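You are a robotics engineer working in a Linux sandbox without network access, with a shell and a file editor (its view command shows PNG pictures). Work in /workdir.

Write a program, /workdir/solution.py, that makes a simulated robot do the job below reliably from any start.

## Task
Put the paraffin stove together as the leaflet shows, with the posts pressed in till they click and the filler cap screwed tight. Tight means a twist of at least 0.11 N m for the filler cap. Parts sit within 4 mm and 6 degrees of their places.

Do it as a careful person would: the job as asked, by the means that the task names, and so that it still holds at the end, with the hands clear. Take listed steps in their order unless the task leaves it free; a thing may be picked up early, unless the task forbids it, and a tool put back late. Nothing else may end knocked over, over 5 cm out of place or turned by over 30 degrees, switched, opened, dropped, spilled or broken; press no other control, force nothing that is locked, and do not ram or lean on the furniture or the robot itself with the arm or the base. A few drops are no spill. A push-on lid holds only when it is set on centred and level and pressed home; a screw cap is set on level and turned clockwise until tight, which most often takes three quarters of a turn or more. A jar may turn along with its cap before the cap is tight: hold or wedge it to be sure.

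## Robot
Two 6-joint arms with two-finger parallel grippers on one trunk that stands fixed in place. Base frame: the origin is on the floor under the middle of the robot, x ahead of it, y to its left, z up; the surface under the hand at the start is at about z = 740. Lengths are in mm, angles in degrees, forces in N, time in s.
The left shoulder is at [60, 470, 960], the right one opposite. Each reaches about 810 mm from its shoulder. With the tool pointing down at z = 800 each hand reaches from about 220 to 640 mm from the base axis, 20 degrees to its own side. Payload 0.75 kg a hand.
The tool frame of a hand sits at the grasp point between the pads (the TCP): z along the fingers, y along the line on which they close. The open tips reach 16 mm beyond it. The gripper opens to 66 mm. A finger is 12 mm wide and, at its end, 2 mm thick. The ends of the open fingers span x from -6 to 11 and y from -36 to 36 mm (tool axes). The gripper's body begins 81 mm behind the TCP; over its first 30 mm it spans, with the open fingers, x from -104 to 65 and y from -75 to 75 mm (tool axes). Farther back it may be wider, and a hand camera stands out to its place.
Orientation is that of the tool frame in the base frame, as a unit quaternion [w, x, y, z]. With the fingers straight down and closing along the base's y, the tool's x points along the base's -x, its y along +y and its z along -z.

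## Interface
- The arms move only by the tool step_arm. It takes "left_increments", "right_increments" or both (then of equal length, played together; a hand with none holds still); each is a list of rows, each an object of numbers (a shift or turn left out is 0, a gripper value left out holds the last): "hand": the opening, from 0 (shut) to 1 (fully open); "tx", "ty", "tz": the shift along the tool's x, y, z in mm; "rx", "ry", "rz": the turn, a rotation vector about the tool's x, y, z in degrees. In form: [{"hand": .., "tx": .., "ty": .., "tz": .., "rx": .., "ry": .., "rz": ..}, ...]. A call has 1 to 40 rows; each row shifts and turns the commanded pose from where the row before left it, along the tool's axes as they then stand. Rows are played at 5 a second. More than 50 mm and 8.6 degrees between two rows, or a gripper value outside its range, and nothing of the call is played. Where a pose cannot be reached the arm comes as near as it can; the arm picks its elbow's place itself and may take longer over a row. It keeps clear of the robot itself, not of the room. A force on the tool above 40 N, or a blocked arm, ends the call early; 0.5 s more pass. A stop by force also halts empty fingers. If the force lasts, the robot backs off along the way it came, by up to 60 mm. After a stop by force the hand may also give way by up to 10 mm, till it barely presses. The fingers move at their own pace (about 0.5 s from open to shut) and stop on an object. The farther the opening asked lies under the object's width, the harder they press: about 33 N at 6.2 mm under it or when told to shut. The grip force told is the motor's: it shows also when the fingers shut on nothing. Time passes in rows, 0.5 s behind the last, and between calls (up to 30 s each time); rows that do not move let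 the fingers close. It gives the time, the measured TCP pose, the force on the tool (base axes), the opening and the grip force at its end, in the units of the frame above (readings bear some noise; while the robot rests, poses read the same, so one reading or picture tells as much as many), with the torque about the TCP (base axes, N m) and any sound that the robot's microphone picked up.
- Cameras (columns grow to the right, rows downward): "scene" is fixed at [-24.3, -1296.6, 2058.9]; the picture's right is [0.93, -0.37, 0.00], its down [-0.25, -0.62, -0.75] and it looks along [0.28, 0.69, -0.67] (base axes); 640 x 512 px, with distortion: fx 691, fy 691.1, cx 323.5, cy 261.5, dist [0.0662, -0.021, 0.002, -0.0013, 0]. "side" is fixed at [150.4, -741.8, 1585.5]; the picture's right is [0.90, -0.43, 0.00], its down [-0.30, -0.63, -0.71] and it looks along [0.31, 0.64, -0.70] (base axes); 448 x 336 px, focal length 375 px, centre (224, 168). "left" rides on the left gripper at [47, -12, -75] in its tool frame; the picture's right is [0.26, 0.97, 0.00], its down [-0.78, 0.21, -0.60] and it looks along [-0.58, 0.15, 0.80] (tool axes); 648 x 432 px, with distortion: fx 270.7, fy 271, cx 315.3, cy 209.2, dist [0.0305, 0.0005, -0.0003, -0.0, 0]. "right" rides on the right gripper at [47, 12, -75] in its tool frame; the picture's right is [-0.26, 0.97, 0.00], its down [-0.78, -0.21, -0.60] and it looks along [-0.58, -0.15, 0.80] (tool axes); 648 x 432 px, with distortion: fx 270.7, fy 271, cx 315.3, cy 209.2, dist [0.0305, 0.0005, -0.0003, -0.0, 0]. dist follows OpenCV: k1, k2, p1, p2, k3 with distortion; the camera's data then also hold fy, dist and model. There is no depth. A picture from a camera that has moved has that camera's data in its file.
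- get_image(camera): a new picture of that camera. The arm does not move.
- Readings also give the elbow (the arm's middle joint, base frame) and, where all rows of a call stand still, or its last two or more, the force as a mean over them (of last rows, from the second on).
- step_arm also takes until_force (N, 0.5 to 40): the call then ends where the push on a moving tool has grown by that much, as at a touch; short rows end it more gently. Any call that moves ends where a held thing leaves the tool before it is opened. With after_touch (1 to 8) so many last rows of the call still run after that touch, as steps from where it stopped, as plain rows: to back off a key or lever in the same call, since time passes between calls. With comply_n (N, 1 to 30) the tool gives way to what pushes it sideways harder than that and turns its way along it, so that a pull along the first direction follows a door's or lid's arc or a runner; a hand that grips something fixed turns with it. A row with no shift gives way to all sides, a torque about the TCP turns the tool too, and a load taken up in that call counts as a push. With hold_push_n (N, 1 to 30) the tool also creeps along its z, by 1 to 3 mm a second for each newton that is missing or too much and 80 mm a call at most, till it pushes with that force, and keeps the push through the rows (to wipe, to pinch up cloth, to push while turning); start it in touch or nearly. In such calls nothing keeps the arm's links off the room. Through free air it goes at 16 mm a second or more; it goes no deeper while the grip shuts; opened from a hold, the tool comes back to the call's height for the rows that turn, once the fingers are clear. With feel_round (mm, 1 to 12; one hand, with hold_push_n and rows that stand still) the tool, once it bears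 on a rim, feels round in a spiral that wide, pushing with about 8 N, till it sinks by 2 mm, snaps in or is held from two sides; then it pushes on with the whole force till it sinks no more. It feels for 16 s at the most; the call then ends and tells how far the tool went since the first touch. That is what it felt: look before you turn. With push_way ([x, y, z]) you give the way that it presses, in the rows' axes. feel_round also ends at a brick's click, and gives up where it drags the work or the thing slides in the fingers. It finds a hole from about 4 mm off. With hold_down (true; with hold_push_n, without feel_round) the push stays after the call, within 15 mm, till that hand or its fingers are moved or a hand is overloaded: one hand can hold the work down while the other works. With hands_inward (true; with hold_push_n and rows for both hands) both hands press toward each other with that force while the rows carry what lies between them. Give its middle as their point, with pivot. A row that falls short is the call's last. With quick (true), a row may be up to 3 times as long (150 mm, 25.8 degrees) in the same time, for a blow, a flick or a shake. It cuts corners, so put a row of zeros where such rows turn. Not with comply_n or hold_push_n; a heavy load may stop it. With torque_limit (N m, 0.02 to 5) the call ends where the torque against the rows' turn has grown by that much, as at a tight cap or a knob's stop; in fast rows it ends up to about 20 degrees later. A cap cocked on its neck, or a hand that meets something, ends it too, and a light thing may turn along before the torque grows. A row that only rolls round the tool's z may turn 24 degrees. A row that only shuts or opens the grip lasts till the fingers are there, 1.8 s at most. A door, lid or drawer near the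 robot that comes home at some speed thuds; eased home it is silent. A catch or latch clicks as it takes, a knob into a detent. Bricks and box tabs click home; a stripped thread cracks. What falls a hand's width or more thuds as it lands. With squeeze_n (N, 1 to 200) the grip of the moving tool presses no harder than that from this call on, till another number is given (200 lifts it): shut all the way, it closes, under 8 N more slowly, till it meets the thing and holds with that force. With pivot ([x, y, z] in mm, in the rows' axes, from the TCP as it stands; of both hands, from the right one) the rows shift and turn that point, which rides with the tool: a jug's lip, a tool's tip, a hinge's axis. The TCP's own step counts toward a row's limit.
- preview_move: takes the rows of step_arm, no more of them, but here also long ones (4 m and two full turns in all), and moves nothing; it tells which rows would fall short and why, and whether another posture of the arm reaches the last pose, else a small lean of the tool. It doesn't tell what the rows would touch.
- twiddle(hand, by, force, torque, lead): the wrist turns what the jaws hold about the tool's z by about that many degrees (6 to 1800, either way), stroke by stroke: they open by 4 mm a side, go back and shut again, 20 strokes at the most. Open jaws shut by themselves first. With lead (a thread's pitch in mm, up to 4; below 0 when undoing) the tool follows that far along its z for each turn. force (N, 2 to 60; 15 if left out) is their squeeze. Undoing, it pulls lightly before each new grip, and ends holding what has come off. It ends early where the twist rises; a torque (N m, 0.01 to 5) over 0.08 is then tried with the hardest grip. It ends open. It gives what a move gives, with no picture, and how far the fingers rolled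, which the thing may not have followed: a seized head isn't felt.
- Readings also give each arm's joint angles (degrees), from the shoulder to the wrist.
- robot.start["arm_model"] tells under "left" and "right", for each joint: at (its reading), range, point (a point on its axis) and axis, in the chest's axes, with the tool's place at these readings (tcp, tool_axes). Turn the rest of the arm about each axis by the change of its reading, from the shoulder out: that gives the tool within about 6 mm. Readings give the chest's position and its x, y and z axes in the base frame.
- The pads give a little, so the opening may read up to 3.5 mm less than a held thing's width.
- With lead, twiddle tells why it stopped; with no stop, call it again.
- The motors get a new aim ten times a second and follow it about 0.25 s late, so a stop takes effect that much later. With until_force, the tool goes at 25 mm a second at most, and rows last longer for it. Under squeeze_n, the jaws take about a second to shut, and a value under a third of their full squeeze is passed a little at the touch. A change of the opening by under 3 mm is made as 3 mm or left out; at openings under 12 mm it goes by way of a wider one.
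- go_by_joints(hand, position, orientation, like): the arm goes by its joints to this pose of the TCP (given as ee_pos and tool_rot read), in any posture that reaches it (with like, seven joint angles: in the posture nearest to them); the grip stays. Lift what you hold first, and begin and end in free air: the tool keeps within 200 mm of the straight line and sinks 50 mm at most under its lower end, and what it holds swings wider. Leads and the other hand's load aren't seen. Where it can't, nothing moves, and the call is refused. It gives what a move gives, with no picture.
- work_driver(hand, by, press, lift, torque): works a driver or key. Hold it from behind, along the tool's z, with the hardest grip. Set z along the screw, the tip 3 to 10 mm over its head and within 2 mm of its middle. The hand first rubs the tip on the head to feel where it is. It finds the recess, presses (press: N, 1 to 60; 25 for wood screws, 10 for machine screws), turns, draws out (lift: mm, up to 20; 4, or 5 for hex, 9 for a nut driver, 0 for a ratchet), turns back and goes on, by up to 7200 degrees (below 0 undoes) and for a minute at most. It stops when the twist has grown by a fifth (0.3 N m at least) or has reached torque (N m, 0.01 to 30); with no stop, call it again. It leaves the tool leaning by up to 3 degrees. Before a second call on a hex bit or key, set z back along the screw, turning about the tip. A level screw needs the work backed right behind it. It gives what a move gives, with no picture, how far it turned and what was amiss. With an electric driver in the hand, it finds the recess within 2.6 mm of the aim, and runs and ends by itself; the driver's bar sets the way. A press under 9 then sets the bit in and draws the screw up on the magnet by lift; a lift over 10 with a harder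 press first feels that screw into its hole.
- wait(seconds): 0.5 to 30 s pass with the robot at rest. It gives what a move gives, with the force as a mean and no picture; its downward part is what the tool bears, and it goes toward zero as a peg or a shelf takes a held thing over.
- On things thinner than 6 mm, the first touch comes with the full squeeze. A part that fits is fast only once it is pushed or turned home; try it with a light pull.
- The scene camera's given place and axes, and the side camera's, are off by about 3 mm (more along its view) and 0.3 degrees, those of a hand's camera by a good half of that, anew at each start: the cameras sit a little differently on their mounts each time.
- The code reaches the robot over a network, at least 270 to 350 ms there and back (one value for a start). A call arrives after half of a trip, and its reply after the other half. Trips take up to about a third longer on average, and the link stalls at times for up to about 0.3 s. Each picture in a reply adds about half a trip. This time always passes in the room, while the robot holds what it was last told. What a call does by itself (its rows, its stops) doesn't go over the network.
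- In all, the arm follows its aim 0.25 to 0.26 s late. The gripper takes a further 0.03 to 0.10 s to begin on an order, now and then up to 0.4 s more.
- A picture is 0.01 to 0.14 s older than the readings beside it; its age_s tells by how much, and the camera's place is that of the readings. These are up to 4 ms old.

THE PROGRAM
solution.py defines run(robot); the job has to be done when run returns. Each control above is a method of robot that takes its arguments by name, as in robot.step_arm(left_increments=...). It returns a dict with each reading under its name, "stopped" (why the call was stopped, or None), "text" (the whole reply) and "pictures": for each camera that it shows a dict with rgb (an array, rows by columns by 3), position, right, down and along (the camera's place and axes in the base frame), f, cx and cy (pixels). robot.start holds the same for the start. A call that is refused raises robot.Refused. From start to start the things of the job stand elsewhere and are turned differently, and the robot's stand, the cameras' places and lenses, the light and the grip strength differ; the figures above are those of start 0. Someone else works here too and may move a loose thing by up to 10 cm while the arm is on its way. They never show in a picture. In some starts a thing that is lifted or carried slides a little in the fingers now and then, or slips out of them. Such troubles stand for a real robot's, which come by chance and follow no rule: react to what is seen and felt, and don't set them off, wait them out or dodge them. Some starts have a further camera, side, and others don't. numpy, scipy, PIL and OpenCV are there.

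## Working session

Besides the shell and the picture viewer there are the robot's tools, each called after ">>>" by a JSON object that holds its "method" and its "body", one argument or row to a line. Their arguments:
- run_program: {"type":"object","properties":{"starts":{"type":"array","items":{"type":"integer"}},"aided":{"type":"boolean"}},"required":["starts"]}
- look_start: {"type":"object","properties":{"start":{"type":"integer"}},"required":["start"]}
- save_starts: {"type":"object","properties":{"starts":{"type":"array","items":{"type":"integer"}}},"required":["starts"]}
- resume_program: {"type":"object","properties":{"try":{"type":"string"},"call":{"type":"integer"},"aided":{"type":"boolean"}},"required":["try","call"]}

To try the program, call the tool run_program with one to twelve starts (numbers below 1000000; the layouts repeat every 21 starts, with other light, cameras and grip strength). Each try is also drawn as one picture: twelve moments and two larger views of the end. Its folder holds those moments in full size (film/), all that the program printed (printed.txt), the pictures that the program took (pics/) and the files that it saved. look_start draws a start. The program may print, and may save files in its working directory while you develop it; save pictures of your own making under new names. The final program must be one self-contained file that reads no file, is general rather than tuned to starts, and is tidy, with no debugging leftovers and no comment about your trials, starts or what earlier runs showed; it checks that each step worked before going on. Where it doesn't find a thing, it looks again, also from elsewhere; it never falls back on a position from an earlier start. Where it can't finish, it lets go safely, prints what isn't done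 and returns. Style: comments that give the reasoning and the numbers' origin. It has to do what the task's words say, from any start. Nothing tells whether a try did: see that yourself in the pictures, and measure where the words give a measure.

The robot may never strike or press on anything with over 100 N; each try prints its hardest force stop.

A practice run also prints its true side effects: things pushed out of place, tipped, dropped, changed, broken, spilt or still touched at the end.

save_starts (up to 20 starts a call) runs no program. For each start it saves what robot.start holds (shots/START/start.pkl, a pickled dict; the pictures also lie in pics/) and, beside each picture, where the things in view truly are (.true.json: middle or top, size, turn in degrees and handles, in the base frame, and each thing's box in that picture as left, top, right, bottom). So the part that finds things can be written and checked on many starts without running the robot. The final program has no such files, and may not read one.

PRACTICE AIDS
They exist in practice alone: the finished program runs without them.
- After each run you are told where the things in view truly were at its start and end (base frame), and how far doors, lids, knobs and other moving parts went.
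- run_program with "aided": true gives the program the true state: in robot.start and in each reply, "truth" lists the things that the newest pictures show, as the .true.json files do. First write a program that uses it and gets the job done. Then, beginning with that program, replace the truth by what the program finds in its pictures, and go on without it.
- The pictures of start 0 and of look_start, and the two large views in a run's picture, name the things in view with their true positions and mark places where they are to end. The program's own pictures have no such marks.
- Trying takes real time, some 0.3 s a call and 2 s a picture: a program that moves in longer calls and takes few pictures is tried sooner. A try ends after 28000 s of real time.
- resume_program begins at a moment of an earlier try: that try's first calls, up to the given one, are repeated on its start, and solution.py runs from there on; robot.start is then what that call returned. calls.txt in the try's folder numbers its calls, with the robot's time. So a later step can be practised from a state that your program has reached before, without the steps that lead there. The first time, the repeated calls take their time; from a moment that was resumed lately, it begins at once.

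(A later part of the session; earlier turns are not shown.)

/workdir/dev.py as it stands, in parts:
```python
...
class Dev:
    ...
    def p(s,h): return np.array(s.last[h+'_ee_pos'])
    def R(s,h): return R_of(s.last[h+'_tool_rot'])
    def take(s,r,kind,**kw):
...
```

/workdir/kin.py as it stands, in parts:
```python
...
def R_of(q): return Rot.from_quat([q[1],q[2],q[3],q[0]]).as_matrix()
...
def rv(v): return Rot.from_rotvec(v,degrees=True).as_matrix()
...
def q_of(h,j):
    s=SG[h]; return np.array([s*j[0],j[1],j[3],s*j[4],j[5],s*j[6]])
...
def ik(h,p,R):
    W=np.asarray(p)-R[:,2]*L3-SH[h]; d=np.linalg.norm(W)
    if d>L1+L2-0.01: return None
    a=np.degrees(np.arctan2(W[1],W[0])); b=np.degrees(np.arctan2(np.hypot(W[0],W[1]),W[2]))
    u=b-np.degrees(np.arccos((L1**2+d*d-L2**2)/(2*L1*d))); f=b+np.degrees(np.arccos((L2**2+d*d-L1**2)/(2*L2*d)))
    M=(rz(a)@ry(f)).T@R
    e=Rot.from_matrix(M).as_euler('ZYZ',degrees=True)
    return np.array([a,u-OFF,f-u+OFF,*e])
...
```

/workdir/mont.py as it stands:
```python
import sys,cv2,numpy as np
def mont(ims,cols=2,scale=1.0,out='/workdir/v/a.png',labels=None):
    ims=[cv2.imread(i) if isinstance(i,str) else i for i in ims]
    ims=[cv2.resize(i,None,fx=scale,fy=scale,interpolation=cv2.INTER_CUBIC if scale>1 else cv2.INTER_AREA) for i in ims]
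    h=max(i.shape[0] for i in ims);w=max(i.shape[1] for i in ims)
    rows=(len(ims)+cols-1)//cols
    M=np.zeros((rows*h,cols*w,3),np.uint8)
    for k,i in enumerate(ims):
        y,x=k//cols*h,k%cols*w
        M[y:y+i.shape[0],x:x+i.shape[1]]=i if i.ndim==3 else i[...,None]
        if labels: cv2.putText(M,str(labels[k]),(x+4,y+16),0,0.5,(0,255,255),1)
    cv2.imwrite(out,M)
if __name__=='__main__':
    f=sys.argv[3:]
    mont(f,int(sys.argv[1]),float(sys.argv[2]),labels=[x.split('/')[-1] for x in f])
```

```bash
cd /workdir; head -32 runs/005_start0/printed.txt | cut -c1-150; cat > ld.py <<'E'
import pickle,numpy as np,cv2
from mont import mont
def load(run): return pickle.load(open(f'/workdir/runs/{run}/log.pkl','rb'))
def pics(L,tag=None,cam=None): return [e for e in L if e['kind']=='pic' and (tag is None or e['tag']==tag) and (cam is None or e['cam']==cam)]
def P(e): return e['r']['pictures'][e['cam']]
def bgr(e): return np.ascontiguousarray(P(e)['rgb'][...,::-1])
E
python3 -c "
from ld import *
L=load('005_start0')
mont([bgr(e)[::-1,::-1][100:,100:550] for e in pics(L,'leaflet')],3,1.4)
mont([bgr(e)[:300,100:550] for e in pics(L,'tank','right')]+[bgr(e)[:300,100:550] for e in pics(L,'tank','left')],4,1.,out='v/b.png')
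"
```

```text
skip left tank 0 0 220 [474.61  37.25 964.97]
left tank [465.99  49.19 942.78] [1.91 3.51 1.62] [ 0.15 -0.23  0.41] [-4.3, 4.4, -1.5]
left tank [452.41  62.7  936.25] [  2.79   1.2  -18.35] [1.96 1.41 0.22] [5.2, -4.6, -0.1]
left tank [428.04  83.61 940.28] [  2.46   0.69 -15.58] [1.76 1.11 0.27] [3.3, -3.1, 0.1]
left tank [481.7   40.28 907.08] [0.1  0.12 1.42] [ 0.39 -0.34  0.07] [-4.9, 5.0, -1.8]
left tank [477.3   46.34 896.09] [ -0.8    0.86 -20.49] [ 1.9   1.39 -0.2 ] [4.2, -5.0, -0.4]
left tank [455.04  43.02 939.93] [  0.96   2.38 -20.93] [ 1.47  1.15 -0.13] [0.3, 1.3, -0.2]
left tank [467.38  66.89 939.93] [  0.22   0.21 -20.23] [1.77 1.09 0.08] [2.6, -3.1, -1.2]
left tank [459.26  62.06 938.83] [  1.14   1.84 -19.83] [1.55 1.4  0.39] [4.4, -4.5, -0.2]
left tank [461.5   50.61 941.41] [1.2  3.49 0.39] [ 0.39 -0.31 -0.06] [-3.1, 5.1, -0.4]
skip left tank 0 0 290 [ 455.15   44.85 1031.78]
left tank [388.62 116.12 947.11] [  1.68  -0.02 -11.71] [1.35 1.2  0.36] [2.6, -2.2, 0.0]
left tank [465.99  49.19 942.78] [-1.09  1.11  0.22] [ 0.06 -0.58 -0.19] [-3.5, 3.9, -1.1]
left neck [402.88  32.44 897.25] [ 4.52 -1.24  6.25] [-0.6  -0.98  0.24] [0.2, -0.7, 1.2]
left cap [296.11  43.23 865.47] [2.49 3.27 0.43] [ 0.39 -0.73  0.64] [-1.3, 4.5, 0.6]
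left cap [265.83  97.32 844.26] [ 2.17  2.48 -9.86] [2.02 0.48 0.43] [1.0, -2.8, -0.8]
left plate [376.82 282.15 911.57] [ 1.48 -2.65  7.33] [-0.42 -1.06  0.14] [-0.1, -0.1, 1.5]
left plate [301.87 324.52 878.35] [ 1.03  0.28 -1.35] [0.49 0.66 0.1 ] [2.0, -1.1, -1.0]
left wicks [524.54 278.83 919.59] [-1.14  2.57  5.51] [0.02 0.17 0.27] [-0.7, 1.0, 0.5]
left wicks [564.55 259.51 964.97] [-0.25  0.69  1.63] [ 0.01 -0.58  0.31] [-5.6, 2.6, -1.7]
left posts [563.95 427.96 923.59] [ -1.65  -2.96 -14.09] [-0.06  2.1  -0.39] [4.4, -0.1, -1.3]
left posts [605.13 420.62 978.52] [-1.03 -1.12  0.88] [-0.35 -0.33  0.13] [-6.9, 0.1, -1.7]
skip right tank 0 10 220 [459.52  19.52 960.63]
right tank [454.54  10.02 936.25] [-0.04 -2.42  6.35] [ 0.5  -0.04 -0.32] [-3.1, -4.6, -1.3]
right tank [431.93 -12.78 940.28] [  0.97  -0.62 -12.38] [-1.15  1.3  -0.05] [2.6, 3.6, -0.6]
right tank [478.02  28.34 896.09] [-0.62 -0.74  5.91] [ 0.5  -0.19  0.03] [-4.5, -5.5, -0.6]
right tank [466.49  -1.79 936.25] [  0.61   0.29 -16.45] [-0.67  0.69 -0.49] [4.5, 5.1, 1.3]
right tank [447.35  25.21 936.25] [ 0.15 -1.31  6.05] [ 0.7  -0.2   0.28] [-3.7, -6.0, -0.9]
right tank [456.39  15.52 938.21] [ -1.29  -0.62 -16.71] [-1.22  1.05  0.2 ] [4.7, 5.6, 0.1]
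right tank [455.26   4.13 934.79] [ -0.96  -0.43 -16.19] [-0.98  1.4  -0.24] [4.5, 4.8, 1.0]
skip right tank 0 5 290 [ 444.49   14.76 1028.19]
right tank [395.26 -48.36 947.11] [ 1.34 -1.54 -9.81] [-0.91  1.    0.06] [1.9, 2.9, -0.9]
```

View /workdir/v/a.png

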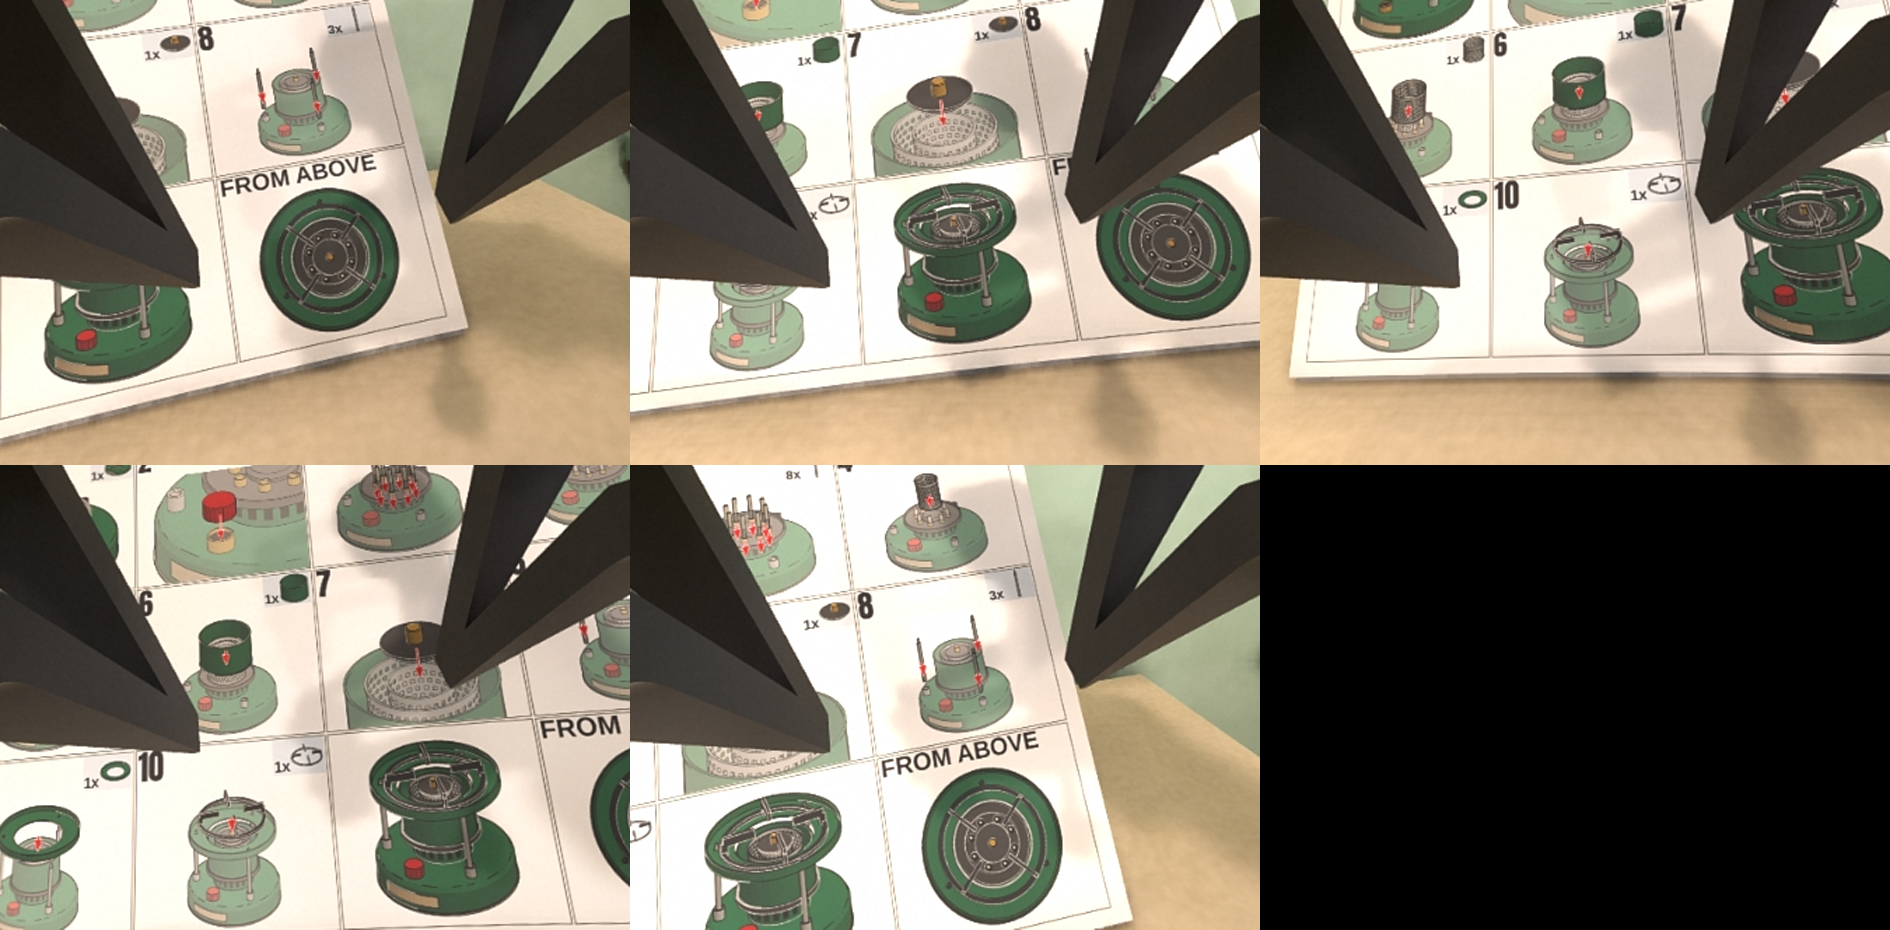

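View /workdir/v/b.png

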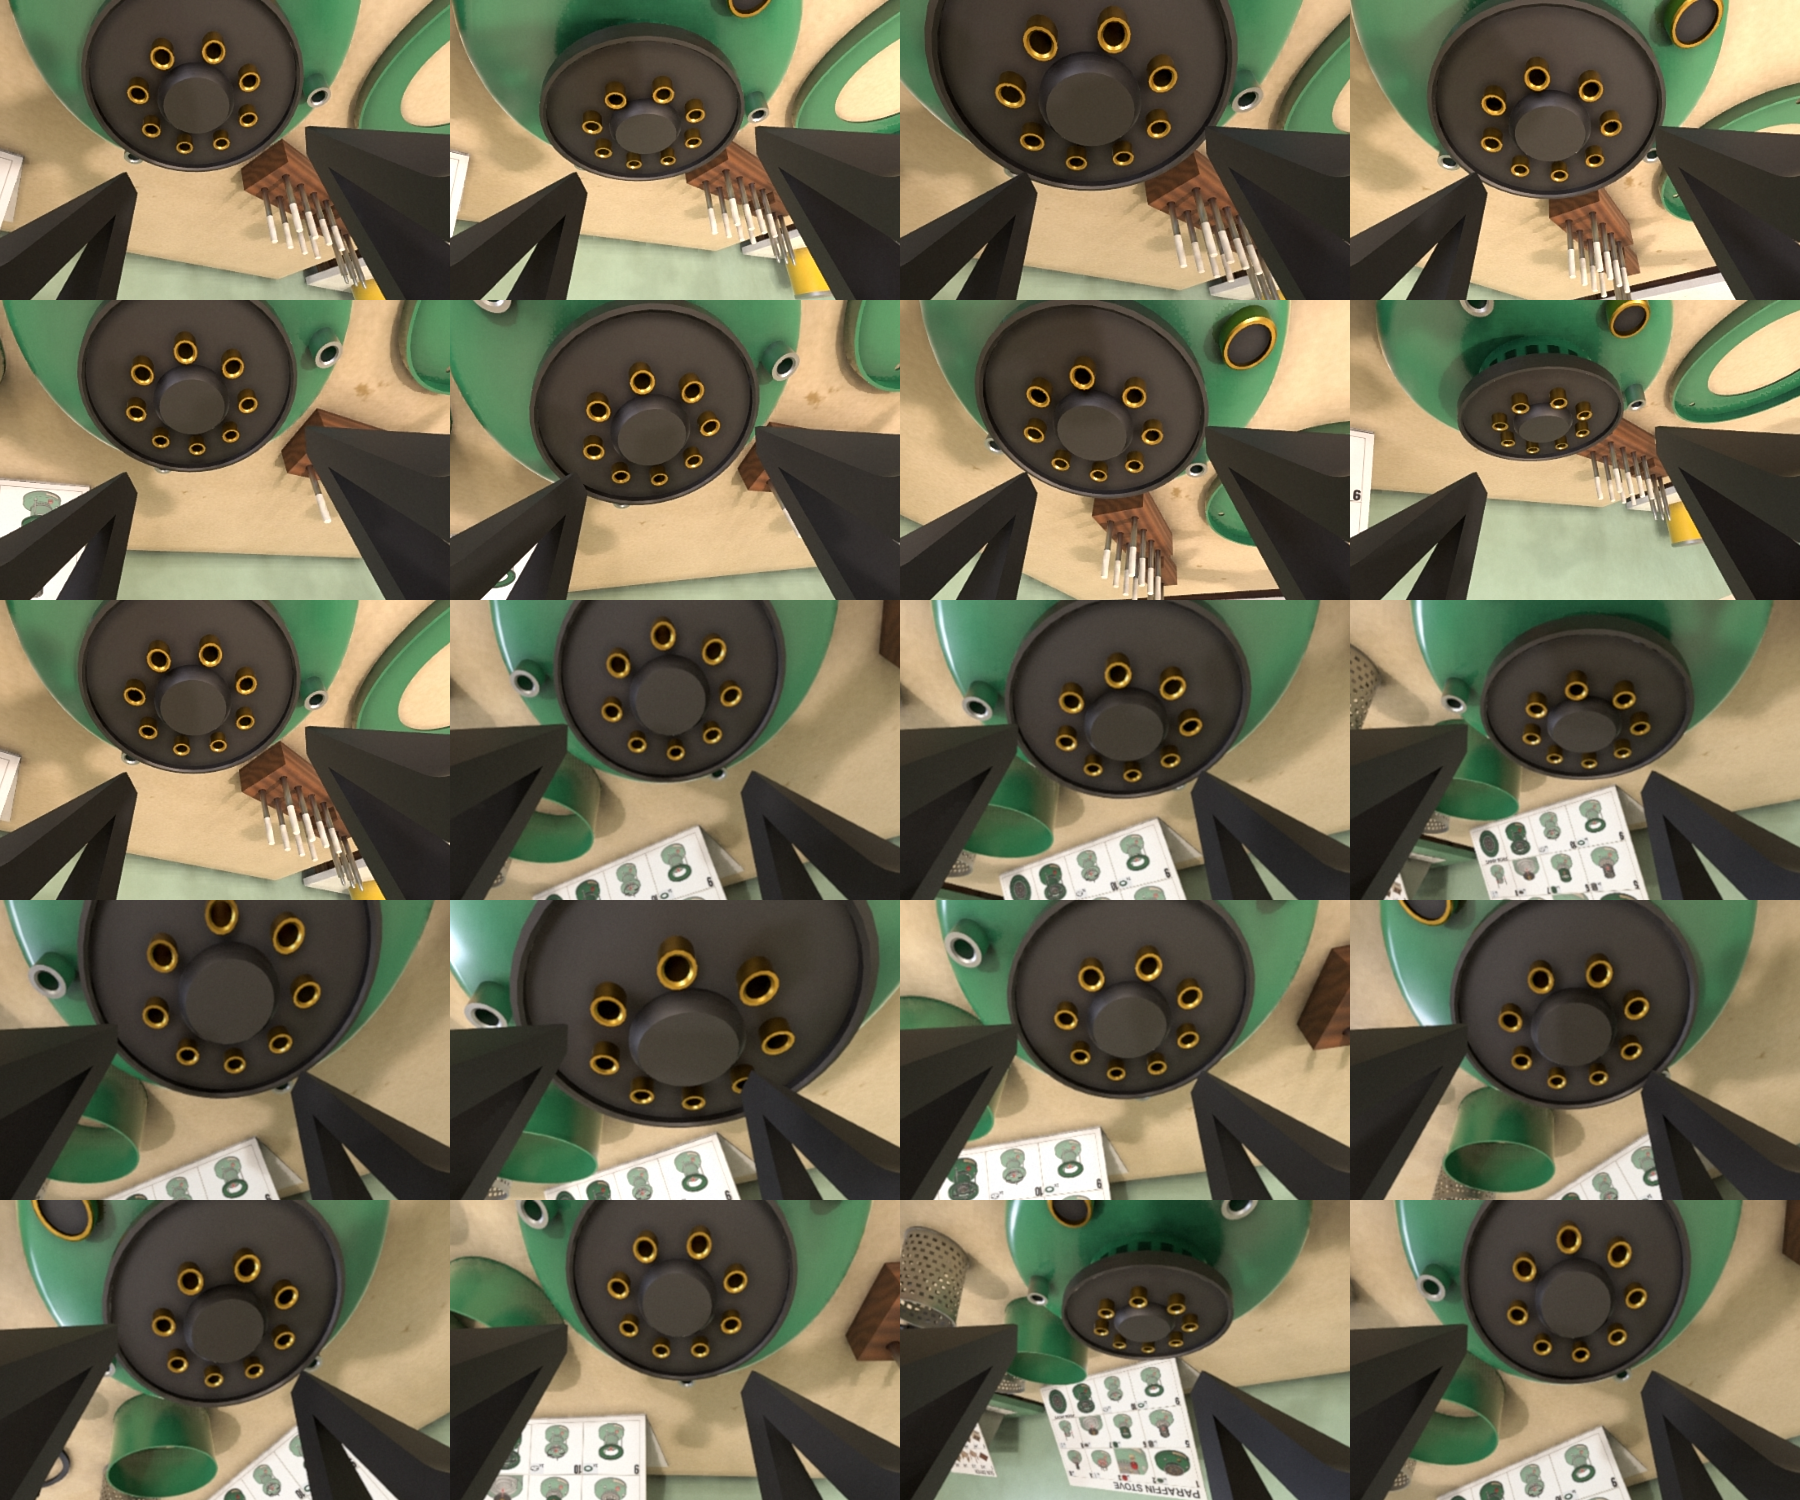

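```bash
cd /workdir; python3 -c "
from ld import *
from kin import *
np.set_printoptions(precision=2,suppress=True,linewidth=200)
L=load('005_start0')
E=[e for e in pics(L) if e['tag'] not in('leaflet','tank')]
mont([bgr(e)[:260,130:520] for e in E],4,1.25,labels=[e['tag'] for e in E])
prev={}
for e in L:
    if e['kind']=='move':
        h=e['h']; qc=ik(h,*e['cmd'][h]); qm=q_of(h,e['r'][h+'_joint angles'])
        if h in prev and h=='left': print(h,qc.round(0),'move',np.sign(qc-prev[h]).astype(int),'err',qm-qc)
        prev[h]=qc
"
```

```text
left [-46.  31.  72.   1.  58.  -2.] move [-1 -1  1  1 -1 -1] err [ 0.23  2.65 -1.54  0.35  1.38 -0.02]
left [-47.  19.  92.   2.  38.  -3.] move [-1 -1  1  1 -1 -1] err [ 0.15  2.2  -0.91  0.59  0.79 -0.39]
left [-46.  50.  41.   0.  79.  -1.] move [ 1  1 -1 -1  1  1] err [-0.12 -0.04 -0.25  0.57  0.29 -0.17]
left [-46.  39.  65.   0.  56.  -1.] move [ 1 -1  1  1 -1 -1] err [-0.09  2.59 -1.16  0.44  0.96  0.05]
left [-49.  39.  55.   6.  72. -26.] move [-1  1 -1  1  1 -1] err [ 0.23  1.99  0.15  0.03 -0.15  0.43]
left [-43.  37.  60.  -6.  70.  23.] move [ 1 -1  1 -1 -1  1] err [-0.25  2.31 -0.53  0.75  0.26 -0.38]
left [-46.  35.  62.   0.  68.  24.] move [-1 -1  1  1 -1  1] err [ 0.09  2.18 -0.35  0.17  0.27 -0.32]
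left [-46.  38.  58.   0.  70. -27.] move [-1  1 -1  1  1 -1] err [ 0.18 -0.38  0.49  0.38 -0.02  0.31]
left [-48.   7. 113.   6.  20.  -8.] move [-1 -1  1  1 -1  1] err [ 0.03  1.79 -0.82  0.53  0.89 -0.63]
left [-46.  44.  46.   0.  81.  -1.] move [ 1  1 -1 -1  1  1] err [-0.2  -0.82  1.57  0.48 -0.95  0.05]
left [-52.  46.  49.  -0.  85.  -1.] move [-1  1  1 -1  1  1] err [ 0.12 -0.13 -1.02  0.4   0.15 -0.15]
left [-33.  10.  89.   0.  81. -13.] move [ 1 -1  1  1 -1 -1] err [-0.49  1.54 -0.21  0.2  -0.43  0.11]
left [-61.  39.  68.  -0.  82.  -1.] move [-1  1 -1 -1  1  1] err [ 0.15 -0.28  0.41  0.73 -0.13 -0.55]
left [-61.  14. 121.   2.  20.  -4.] move [-1 -1  1  1 -1 -1] err [ 0.24  1.76 -0.92  1.3   1.34 -1.11]
left [-33.  10.  89.   0.  81. -13.] move [ 1 -1 -1 -1  1 -1] err [-0.29 -0.76  0.69 -0.   -0.23  0.11]
left [-30.  17.  97.  -1.  81.  -2.] move [ 1  1  1 -1 -1  1] err [-0.28 -0.84 -0.45  0.04  0.2  -0.36]
left [-32. -13. 145.   3.  28.  -6.] move [-1 -1  1  1 -1 -1] err [ 0.12  0.77 -0.6  -0.07  0.75  0.19]
left [-19.   1. 100.   0.  79.   1.] move [ 1  1 -1 -1  1  1] err [-0.26 -1.01  1.09 -0.1  -0.79 -0.16]
left [-23.  15. 102.   1.  32.  -3.] move [-1  1  1  1 -1 -1] err [ 0.27 -0.79 -0.07 -0.13  1.04  0.12]
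left [-23.  43.  42.   0.  95.  -1.] move [ 1  1 -1 -1  1  1] err [-0.06 -0.68  0.93  0.2  -0.75 -0.31]
left [ -5.  16. 101.   1.  33.  -2.] move [ 1 -1  1  1 -1 -1] err [-0.23  1.79 -0.48 -0.48  0.87  0.46]
left [-5. 44. 38. -0. 98. -2.] move [-1  1 -1 -1  1  1] err [-0.02 -0.82  1.39 -0.3  -0.86 -0.19]
left [-22.  -7. 110.  -0.  77.  -2.] move [-1 -1  1 -1 -1 -1] err [ 0.18  1.08 -0.48 -0.1  -0.   -0.12]
```

View /workdir/v/a.png

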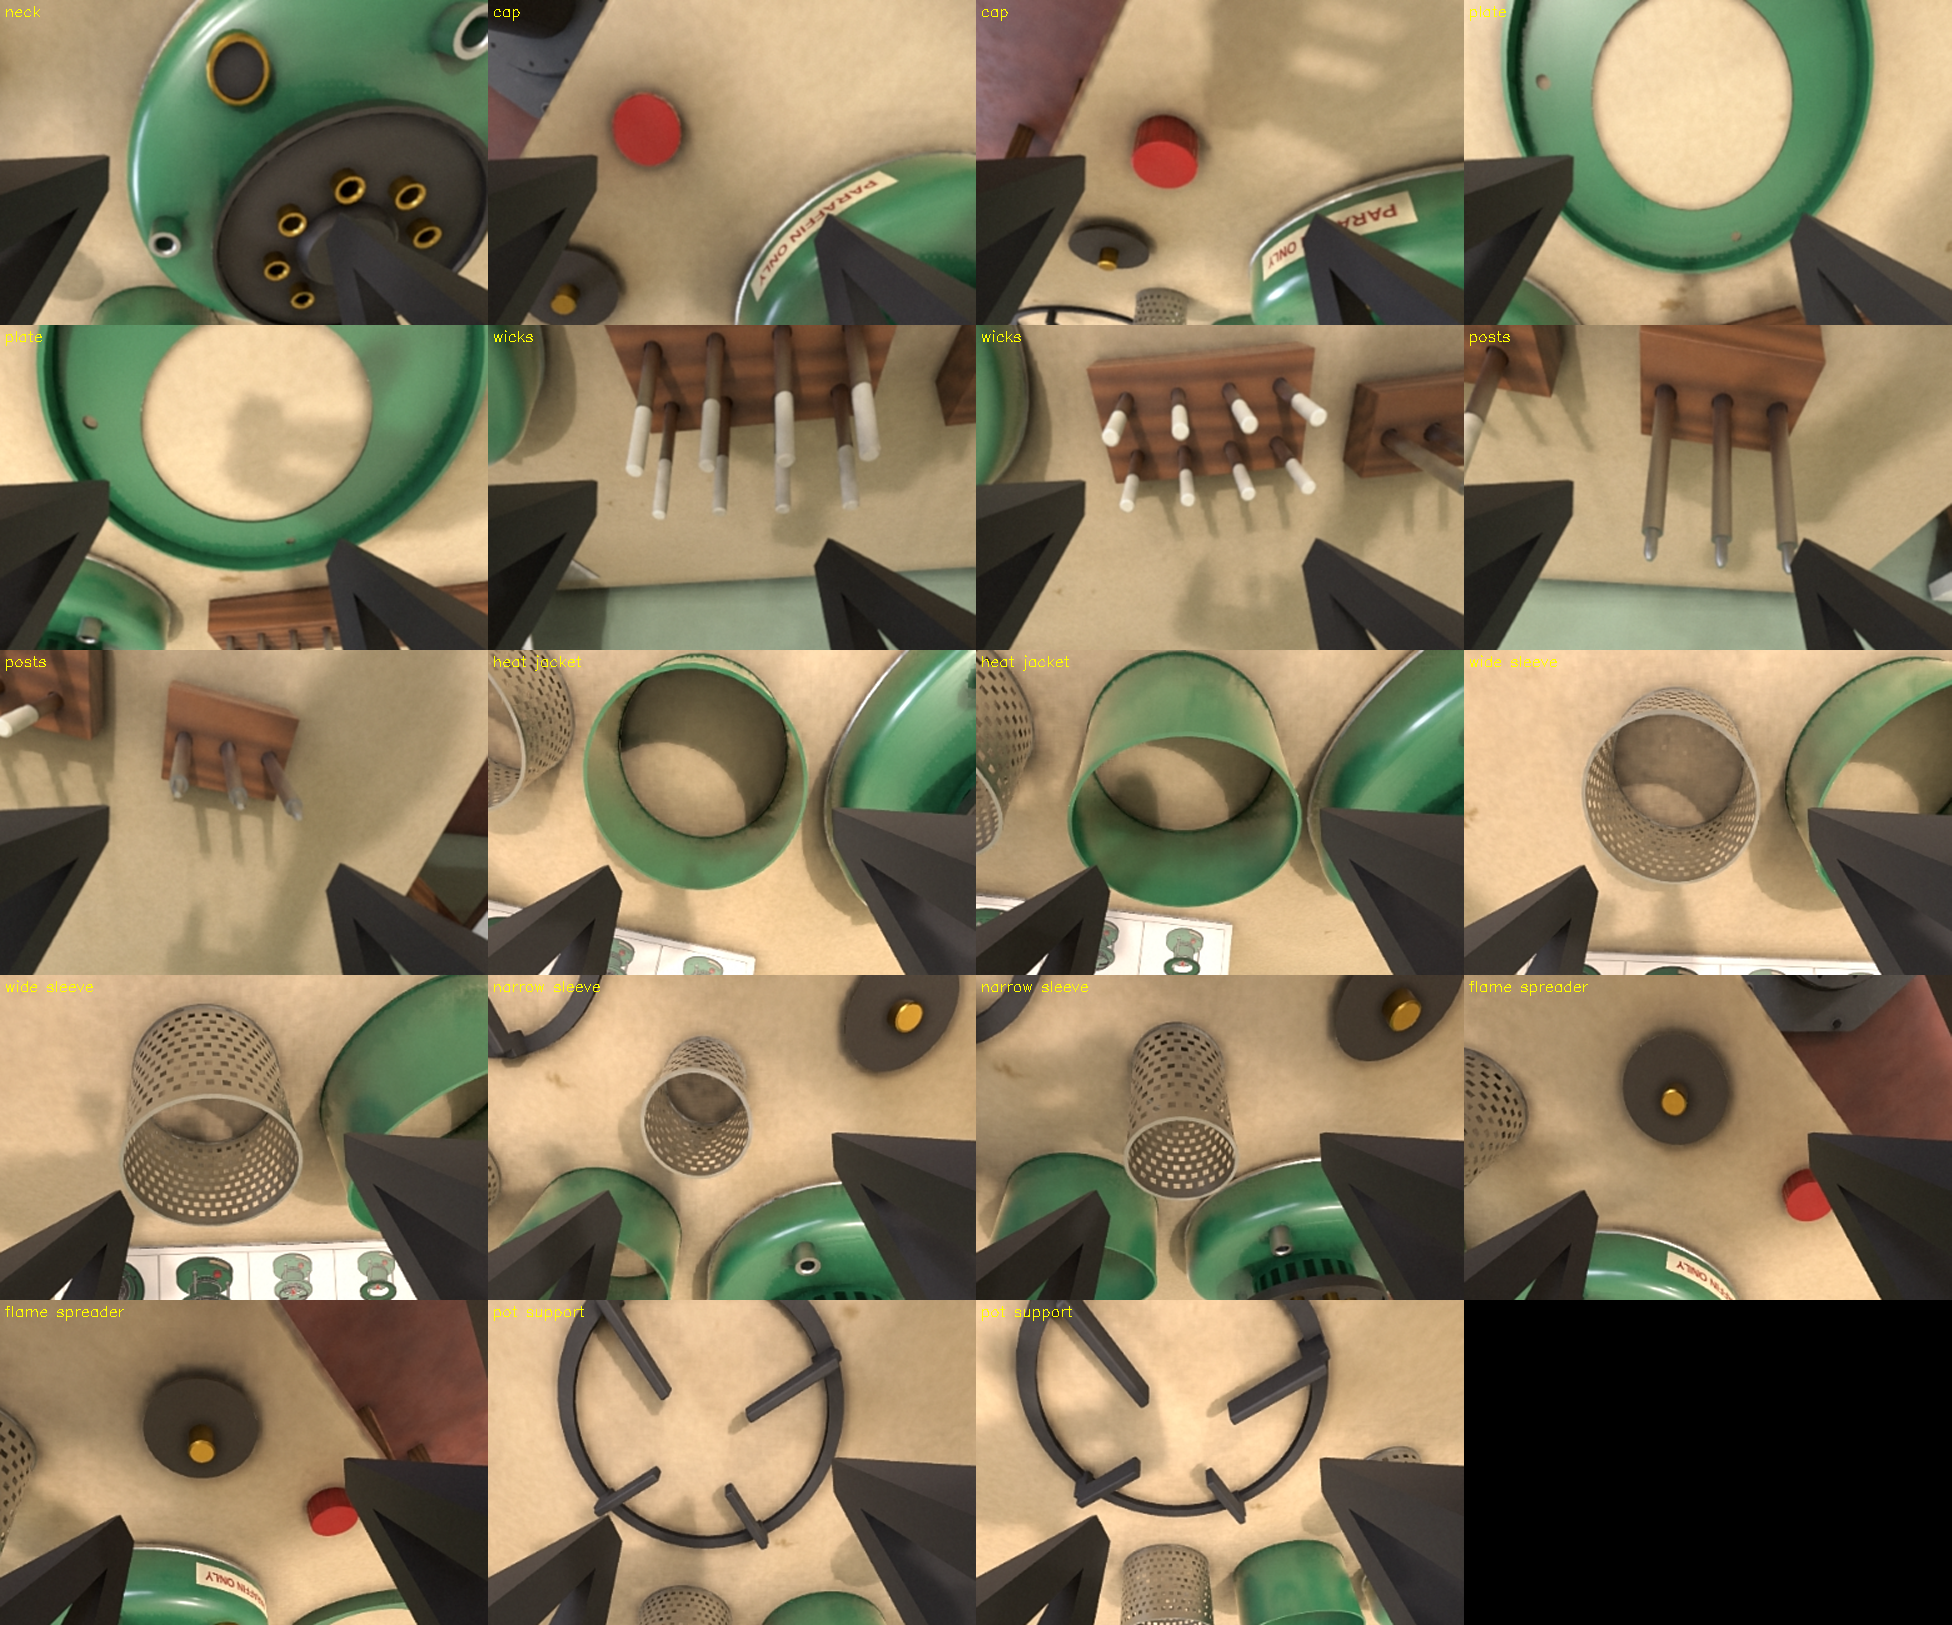

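```bash
cd /workdir; python3 -c "
from ld import *
L=load('005_start0')
E=pics(L,'tank','right')
mont([bgr(E[2])[:200,150:490],bgr(E[7])[:200,150:490]],1,4)
"
```

```text
(no output)
```

View /workdir/v/a.png

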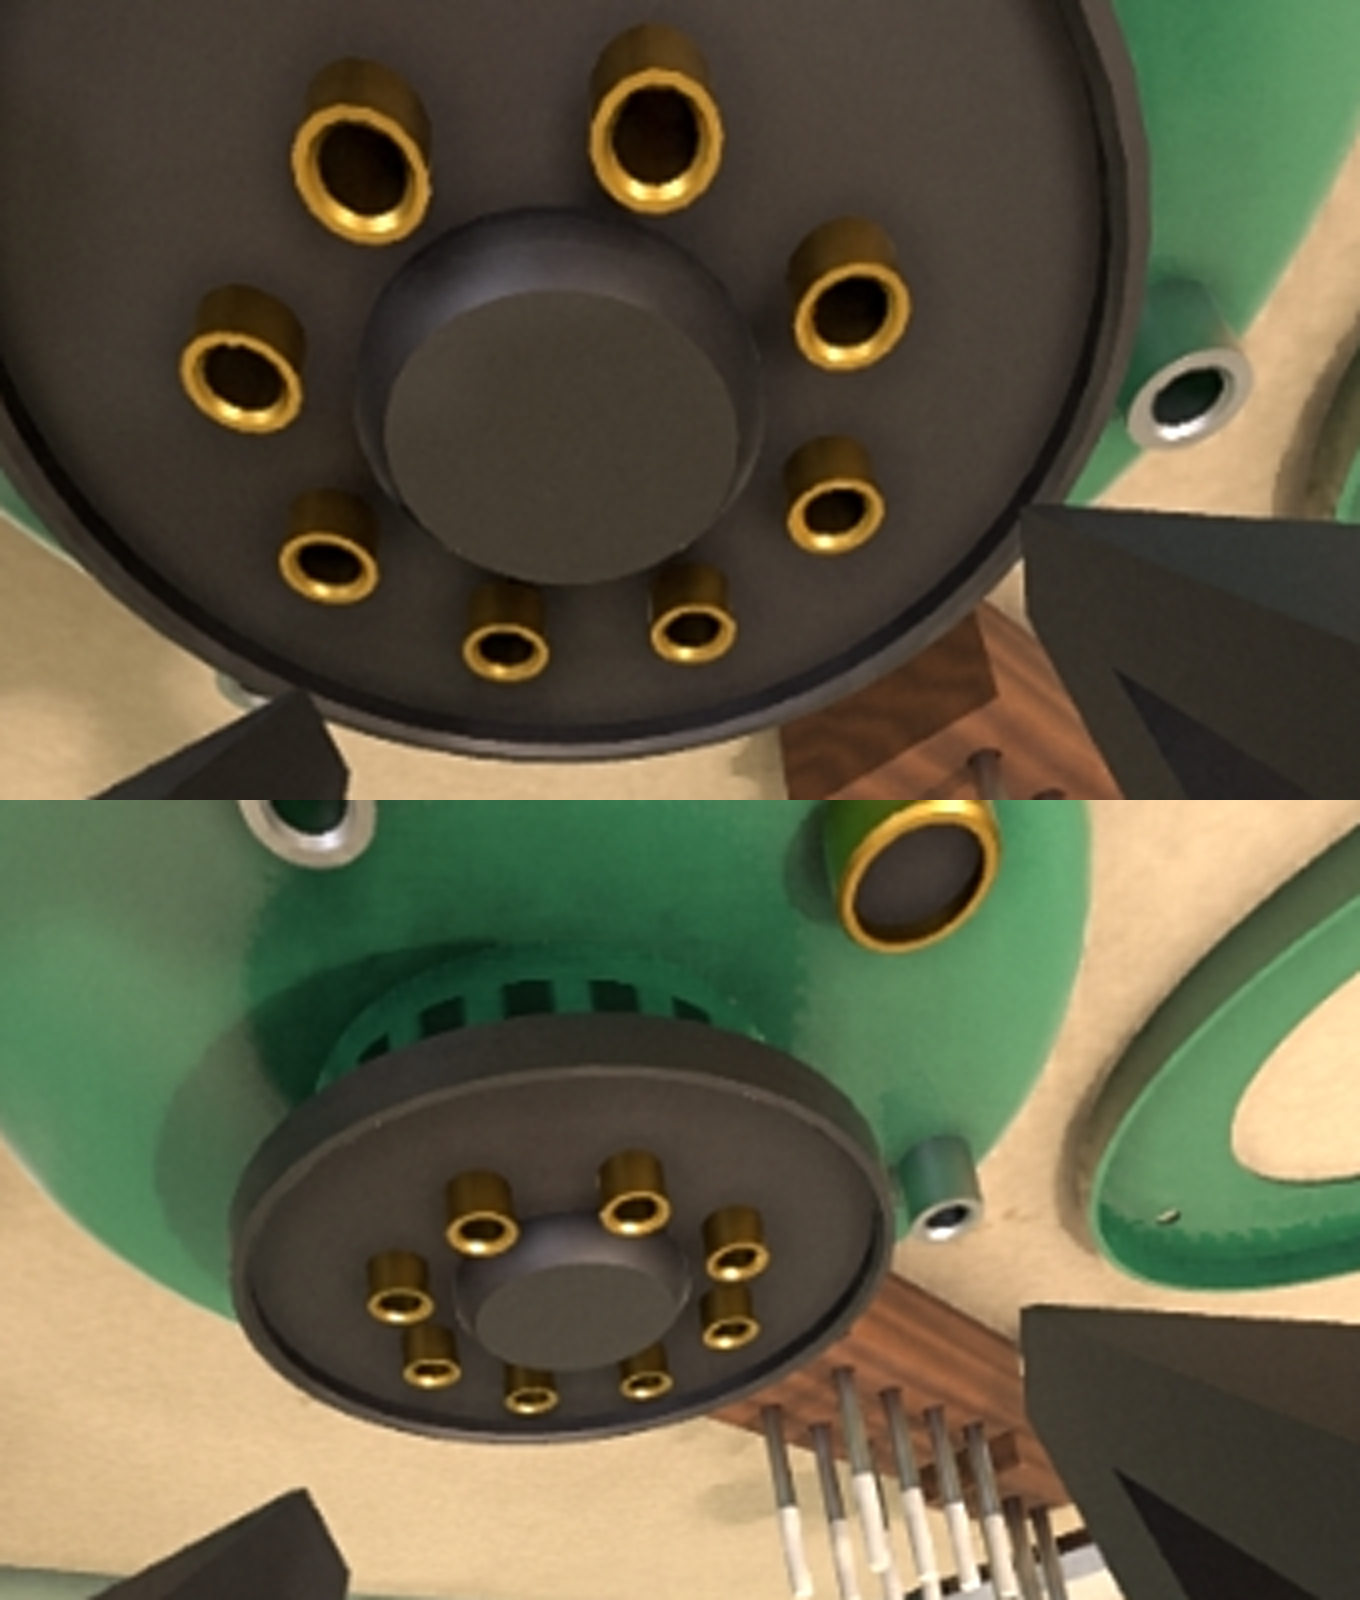

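```bash
cd /workdir; cat > vis0.py <<'E'
import numpy as np,cv2
from kin import *
from scipy.optimize import least_squares
np.set_printoptions(precision=2,suppress=True,linewidth=200)
class Cam:
    def __init__(s,p):
        s.rgb=p['rgb']; s.im=p['rgb'].astype(np.float32)
        s.f=np.array([p['f'],p.get('fy',p['f'])]); s.c=np.array([p['cx'],p['cy']]); s.k=np.array(p.get('dist',np.zeros(5)),float)
        U,_,V=np.linalg.svd(np.array([p['right'],p['down'],p['along']],float).T); s.R=U@V; s.t=np.array(p['position'],float)
        s.K=np.array([[s.f[0],0,s.c[0]],[0,s.f[1],s.c[1]],[0,0,1]])
    def px(s,X):
        x=X[...,0]/X[...,2]; y=X[...,1]/X[...,2]; r=x*x+y*y; k=s.k
        g=1+r*(k[0]+r*(k[1]+r*k[4]))
        return np.stack([x*g+2*k[2]*x*y+k[3]*(r+2*x*x),y*g+k[2]*(r+2*y*y)+2*k[3]*x*y],-1)*s.f+s.c
    def proj(s,P,R=None,t=None):
        R=s.R if R is None else R; t=s.t if t is None else t
        return s.px((np.asarray(P,float)-t)@R)
    def rays(s,uv):
        x=cv2.undistortPoints(np.asarray(uv,float).reshape(-1,1,2),s.K,s.k)[:,0]
        d=np.c_[x,np.ones(len(x))]; return d/np.linalg.norm(d,axis=1)[:,None]
    def plane(s,uv,z):
        d=s.rays(uv)@s.R.T; return s.t+d*((z-s.t[2])/d[:,2])[:,None]
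def samp(im,uv):
    uv=np.asarray(uv,np.float32)
    return cv2.remap(im,uv[...,0],uv[...,1],cv2.INTER_LINEAR,borderMode=cv2.BORDER_REPLICATE)
def circ(c,r,n=24,a0=0,a1=360):
    a=np.radians(np.linspace(a0,a1,n,endpoint=False)); return np.asarray(c,float)+r*np.c_[np.cos(a),np.sin(a),0*a]
def draw(im,uv,S,col=(0,0,255),closed=False):
    for u in np.asarray(uv).reshape(-1,2):
        if np.all(np.abs(u)<5000): cv2.circle(im,(int((u[0]+.5)*S*16-8),int((u[1]+.5)*S*16-8)),16,col,-1,cv2.LINE_AA,4)
def big(c,S): return cv2.resize(np.ascontiguousarray(c.rgb[...,::-1]),None,fx=S,fy=S,interpolation=cv2.INTER_CUBIC)
def edge(im,uv,n,reach,sign=1):
    s=np.arange(-reach-1,reach+1.01,.25)
    pr=samp(im,uv[:,None]+s[None,:,None]*n[:,None])
    g=(pr[:,4:]-pr[:,:-4])*sign; s=s[2:-2]
    g=cv2.GaussianBlur(g,(9,1),1.5)
    i=np.clip(g.argmax(1),1,len(s)-2); k=np.arange(len(uv))
    a,b,c=g[k,i-1],g[k,i],g[k,i+1]
    return s[i]+.25*np.clip(.5*(a-c)/np.minimum(a-2*b+c,-1e-6),-1,1),b
def normals(uv,cen):
    t=np.roll(uv,-1,0)-np.roll(uv,1,0); n=np.c_[t[:,1],-t[:,0]]; n/=np.linalg.norm(n,axis=1)[:,None]
    return n*np.sign(((uv-cen)*n).sum(1))[:,None]
def tube_blobs(c):
    im=c.im; y=np.minimum(im[...,0],im[...,1]*1.3)-im[...,2]*1.3
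    m=((y>45)&(im[...,0]>110)&(im[...,1]>0.62*im[...,0])&(im[...,1]<0.92*im[...,0])).astype(np.uint8)
    m=cv2.morphologyEx(m,cv2.MORPH_CLOSE,np.ones((3,3)))
    cs,_=cv2.findContours(m,cv2.RETR_EXTERNAL,cv2.CHAIN_APPROX_NONE); out=[]
    for k in cs:
        h=cv2.convexHull(k); A=cv2.contourArea(h)
        if 40<A<2500: M=cv2.moments(h); out.append([M['m10']/A,M['m01']/A,A])
    return np.array(out)
E
cat > t1.py <<'E'
from ld import *; from vis0 import *
L=load('005_start0'); out=[]; res=[]
C=np.array([494,38,841.]); 
for e in pics(L,'tank'):
    c=Cam(P(e)); B=tube_blobs(c)
    best=None
    for yaw in np.arange(-4,41,22.5):
        M=circ(C,38,8,yaw,yaw+360); u=c.proj(M)
        for b in B:
          for k in range(8):
            sh=b[:2]-u[k]
            if np.linalg.norm(sh)>45: continue
            D=np.linalg.norm((u+sh)[:,None]-B[None,:,:2],axis=2); sc=np.minimum(D.min(1),8).sum()
            if best is None or sc<best[0]: best=(sc,yaw,D.argmin(1),D.min(1)<9,sh)
    sc,yaw,j,g,sh=best; M=circ(C,38,8,yaw,yaw+360)
    r=least_squares(lambda x:np.r_[(c.proj(M[g],rv(x[:3])@c.R,c.t+x[3:])-B[j[g],:2]).ravel(),x*.01],np.zeros(6))
    R,t=rv(r.x[:3])@c.R,c.t+r.x[3:]
    for it in range(3):
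        Ps=[];us=[];ns=[]
        for m in M:
            Q=circ(m,6.5,20); u=c.proj(Q,R,t); n=normals(u,u.mean(0)); d,w=edge(c.im[...,0],u,n,2,-1); k=w>10
            Ps.append(np.c_[Q-m,np.tile(m,(20,1))][k]); us.append((u+d[:,None]*n)[k]); ns.append(n[k])
        Ps,us,ns=map(np.vstack,(Ps,us,ns))
        r=least_squares(lambda x:((c.proj(Ps[:,:3]*x[6]+Ps[:,3:],rv(x[:3])@c.R,c.t+x[3:6])-us)*ns).sum(1),np.r_[r.x[:6],1],loss='soft_l1',f_scale=.2)
        R,t=rv(r.x[:3])@c.R,c.t+r.x[3:6]
    h=e['cam']; pt=np.array(e['state'][h+'_ee_pos']); Rt=R_of(e['state'][h+'_tool_rot'])
    tcp=t+R@c.R.T@(pt-c.t)
    print(h,yaw,g.sum(),'rot tool',Rt.T@r.x[:3],'dcam',r.x[3:6],'dtcp',tcp-pt,'r',6.5*r.x[6].round(3),'res',np.median(abs(r.fun)).round(2),q_of(h,e['state'][h+'_joint angles']).round())
    res.append((h,R,t))
pickle.dump(res,open('v/pnp.pkl','wb'))
E
python3 t1.py
```

```text
left 18.5 5 rot tool [-4.8  -1.85  4.19] dcam [-2.53 -6.61 -6.32] dtcp [ 1.34 -6.77 -3.01] r 6.5 res 0.1 [-46.  43.  46.   0.  80.  -1.]
left 18.5 5 rot tool [-3.88 -1.9   5.76] dcam [-1.6  -6.47 -5.63] dtcp [ 0.38 -8.46 -2.09] r 6.5455 res 0.13 [-46.  33.  70.   1.  59.  -2.]
left 18.5 4 rot tool [-2.58 -1.91  6.88] dcam [-1.65 -7.77 -4.31] dtcp [ -1.86 -11.36  -0.59] r 6.610499999999999 res 0.13 [-47.  21.  92.   2.  39.  -3.]
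left 18.5 3 rot tool [-4.74 -1.78  4.25] dcam [-2.69 -6.5  -6.5 ] dtcp [ 1.15 -6.67 -3.29] r 6.474 res 0.13 [-46.  50.  41.   1.  79.  -1.]
left 18.5 3 rot tool [-3.88 -1.78  5.9 ] dcam [-1.93 -6.99 -5.62] dtcp [-0.17 -9.03 -2.24] r 6.461 res 0.12 [-46.  42.  64.   1.  57.  -1.]
left 18.5 5 rot tool [-3.38 -3.41  4.87] dcam [-3.15 -5.73 -6.32] dtcp [ 1.02 -7.55 -1.42] r 6.5455 res 0.11 [-49.  41.  56.   6.  72. -25.]
left -4.0 2 rot tool [-6.41  2.94  5.08] dcam [-21.42 -19.3   12.74] dtcp [-18.39 -15.31  11.56] r 7.2345 res 0.15 [-43.  39.  59.  -5.  70.  23.]
left 18.5 4 rot tool [-4.7   0.01  5.11] dcam [-0.52 -8.06 -4.34] dtcp [ 1.53 -8.29 -2.82] r 6.513 res 0.11 [-46.  37.  62.   0.  68.  24.]
left 18.5 5 rot tool [-3.35 -3.43  5.02] dcam [-4.02 -5.93 -7.66] dtcp [ 0.37 -7.11 -2.69] r 6.539 res 0.1 [-46.  37.  58.   1.  70. -26.]
left 18.5 4 rot tool [ 8.54 11.38 -4.56] dcam [25.09  0.59 63.09] dtcp [13.56 -0.48 45.53] r 5.889 res 0.89 [-48.   9. 112.   6.  21.  -8.]
left 18.5 5 rot tool [-4.75 -1.79  4.23] dcam [-2.25 -6.85 -6.47] dtcp [ 1.63 -7.01 -3.21] r 6.532499999999999 res 0.12 [-46.  43.  47.   1.  80.  -1.]
right 18.5 8 rot tool [ 1.46 -1.84 -1.68] dcam [-4.17  4.05 -1.18] dtcp [-2.56  5.18  1.54] r 6.4545 res 0.09 [50. 44. 48. -0. 68.  1.]
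right 18.5 8 rot tool [ 0.9  -1.86 -2.33] dcam [-3.87  4.5  -0.16] dtcp [-3.46  6.36  2.85] r 6.5 res 0.11 [51. 31. 75. -1. 46.  2.]
right 18.5 8 rot tool [ 1.56 -1.79 -1.64] dcam [-4.66  4.3  -1.04] dtcp [-2.99  5.31  1.68] r 6.409 res 0.09 [50. 55. 34. -0. 71.  1.]
right 18.5 8 rot tool [ 2.14 -0.88 -1.69] dcam [-3.74  4.19 -1.25] dtcp [-2.1   4.69  0.44] r 6.4545 res 0.09 [ 47.  47.  45.   8.  70. -24.]
right 18.5 8 rot tool [ 0.72 -2.47 -1.46] dcam [-5.13  4.18 -0.8 ] dtcp [-3.13  5.67  2.58] r 6.4545 res 0.09 [54. 48. 39. -8. 74. 26.]
right 18.5 8 rot tool [ 0.73 -2.34 -1.67] dcam [-5.1   4.08 -1.52] dtcp [-2.79  5.29  1.58] r 6.448 res 0.09 [51. 48. 43. -0. 71. 26.]
right 18.5 8 rot tool [ 2.12 -1.01 -1.74] dcam [-3.22  4.38 -0.32] dtcp [-1.86  5.28  1.64] r 6.4285 res 0.09 [ 50.  45.  49.   0.  68. -24.]
right 18.5 7 rot tool [ 0.07 -1.63 -2.57] dcam [-3.72  5.46  1.63] dtcp [-4.59  7.74  4.42] r 6.526 res 0.12 [ 52.  17. 100.  -3.  25.   4.]
right 18.5 8 rot tool [ 1.43 -1.89 -1.71] dcam [-4.28  3.92 -1.07] dtcp [-2.7   5.15  1.72] r 6.4415 res 0.09 [51. 44. 48. -0. 68.  1.]
```

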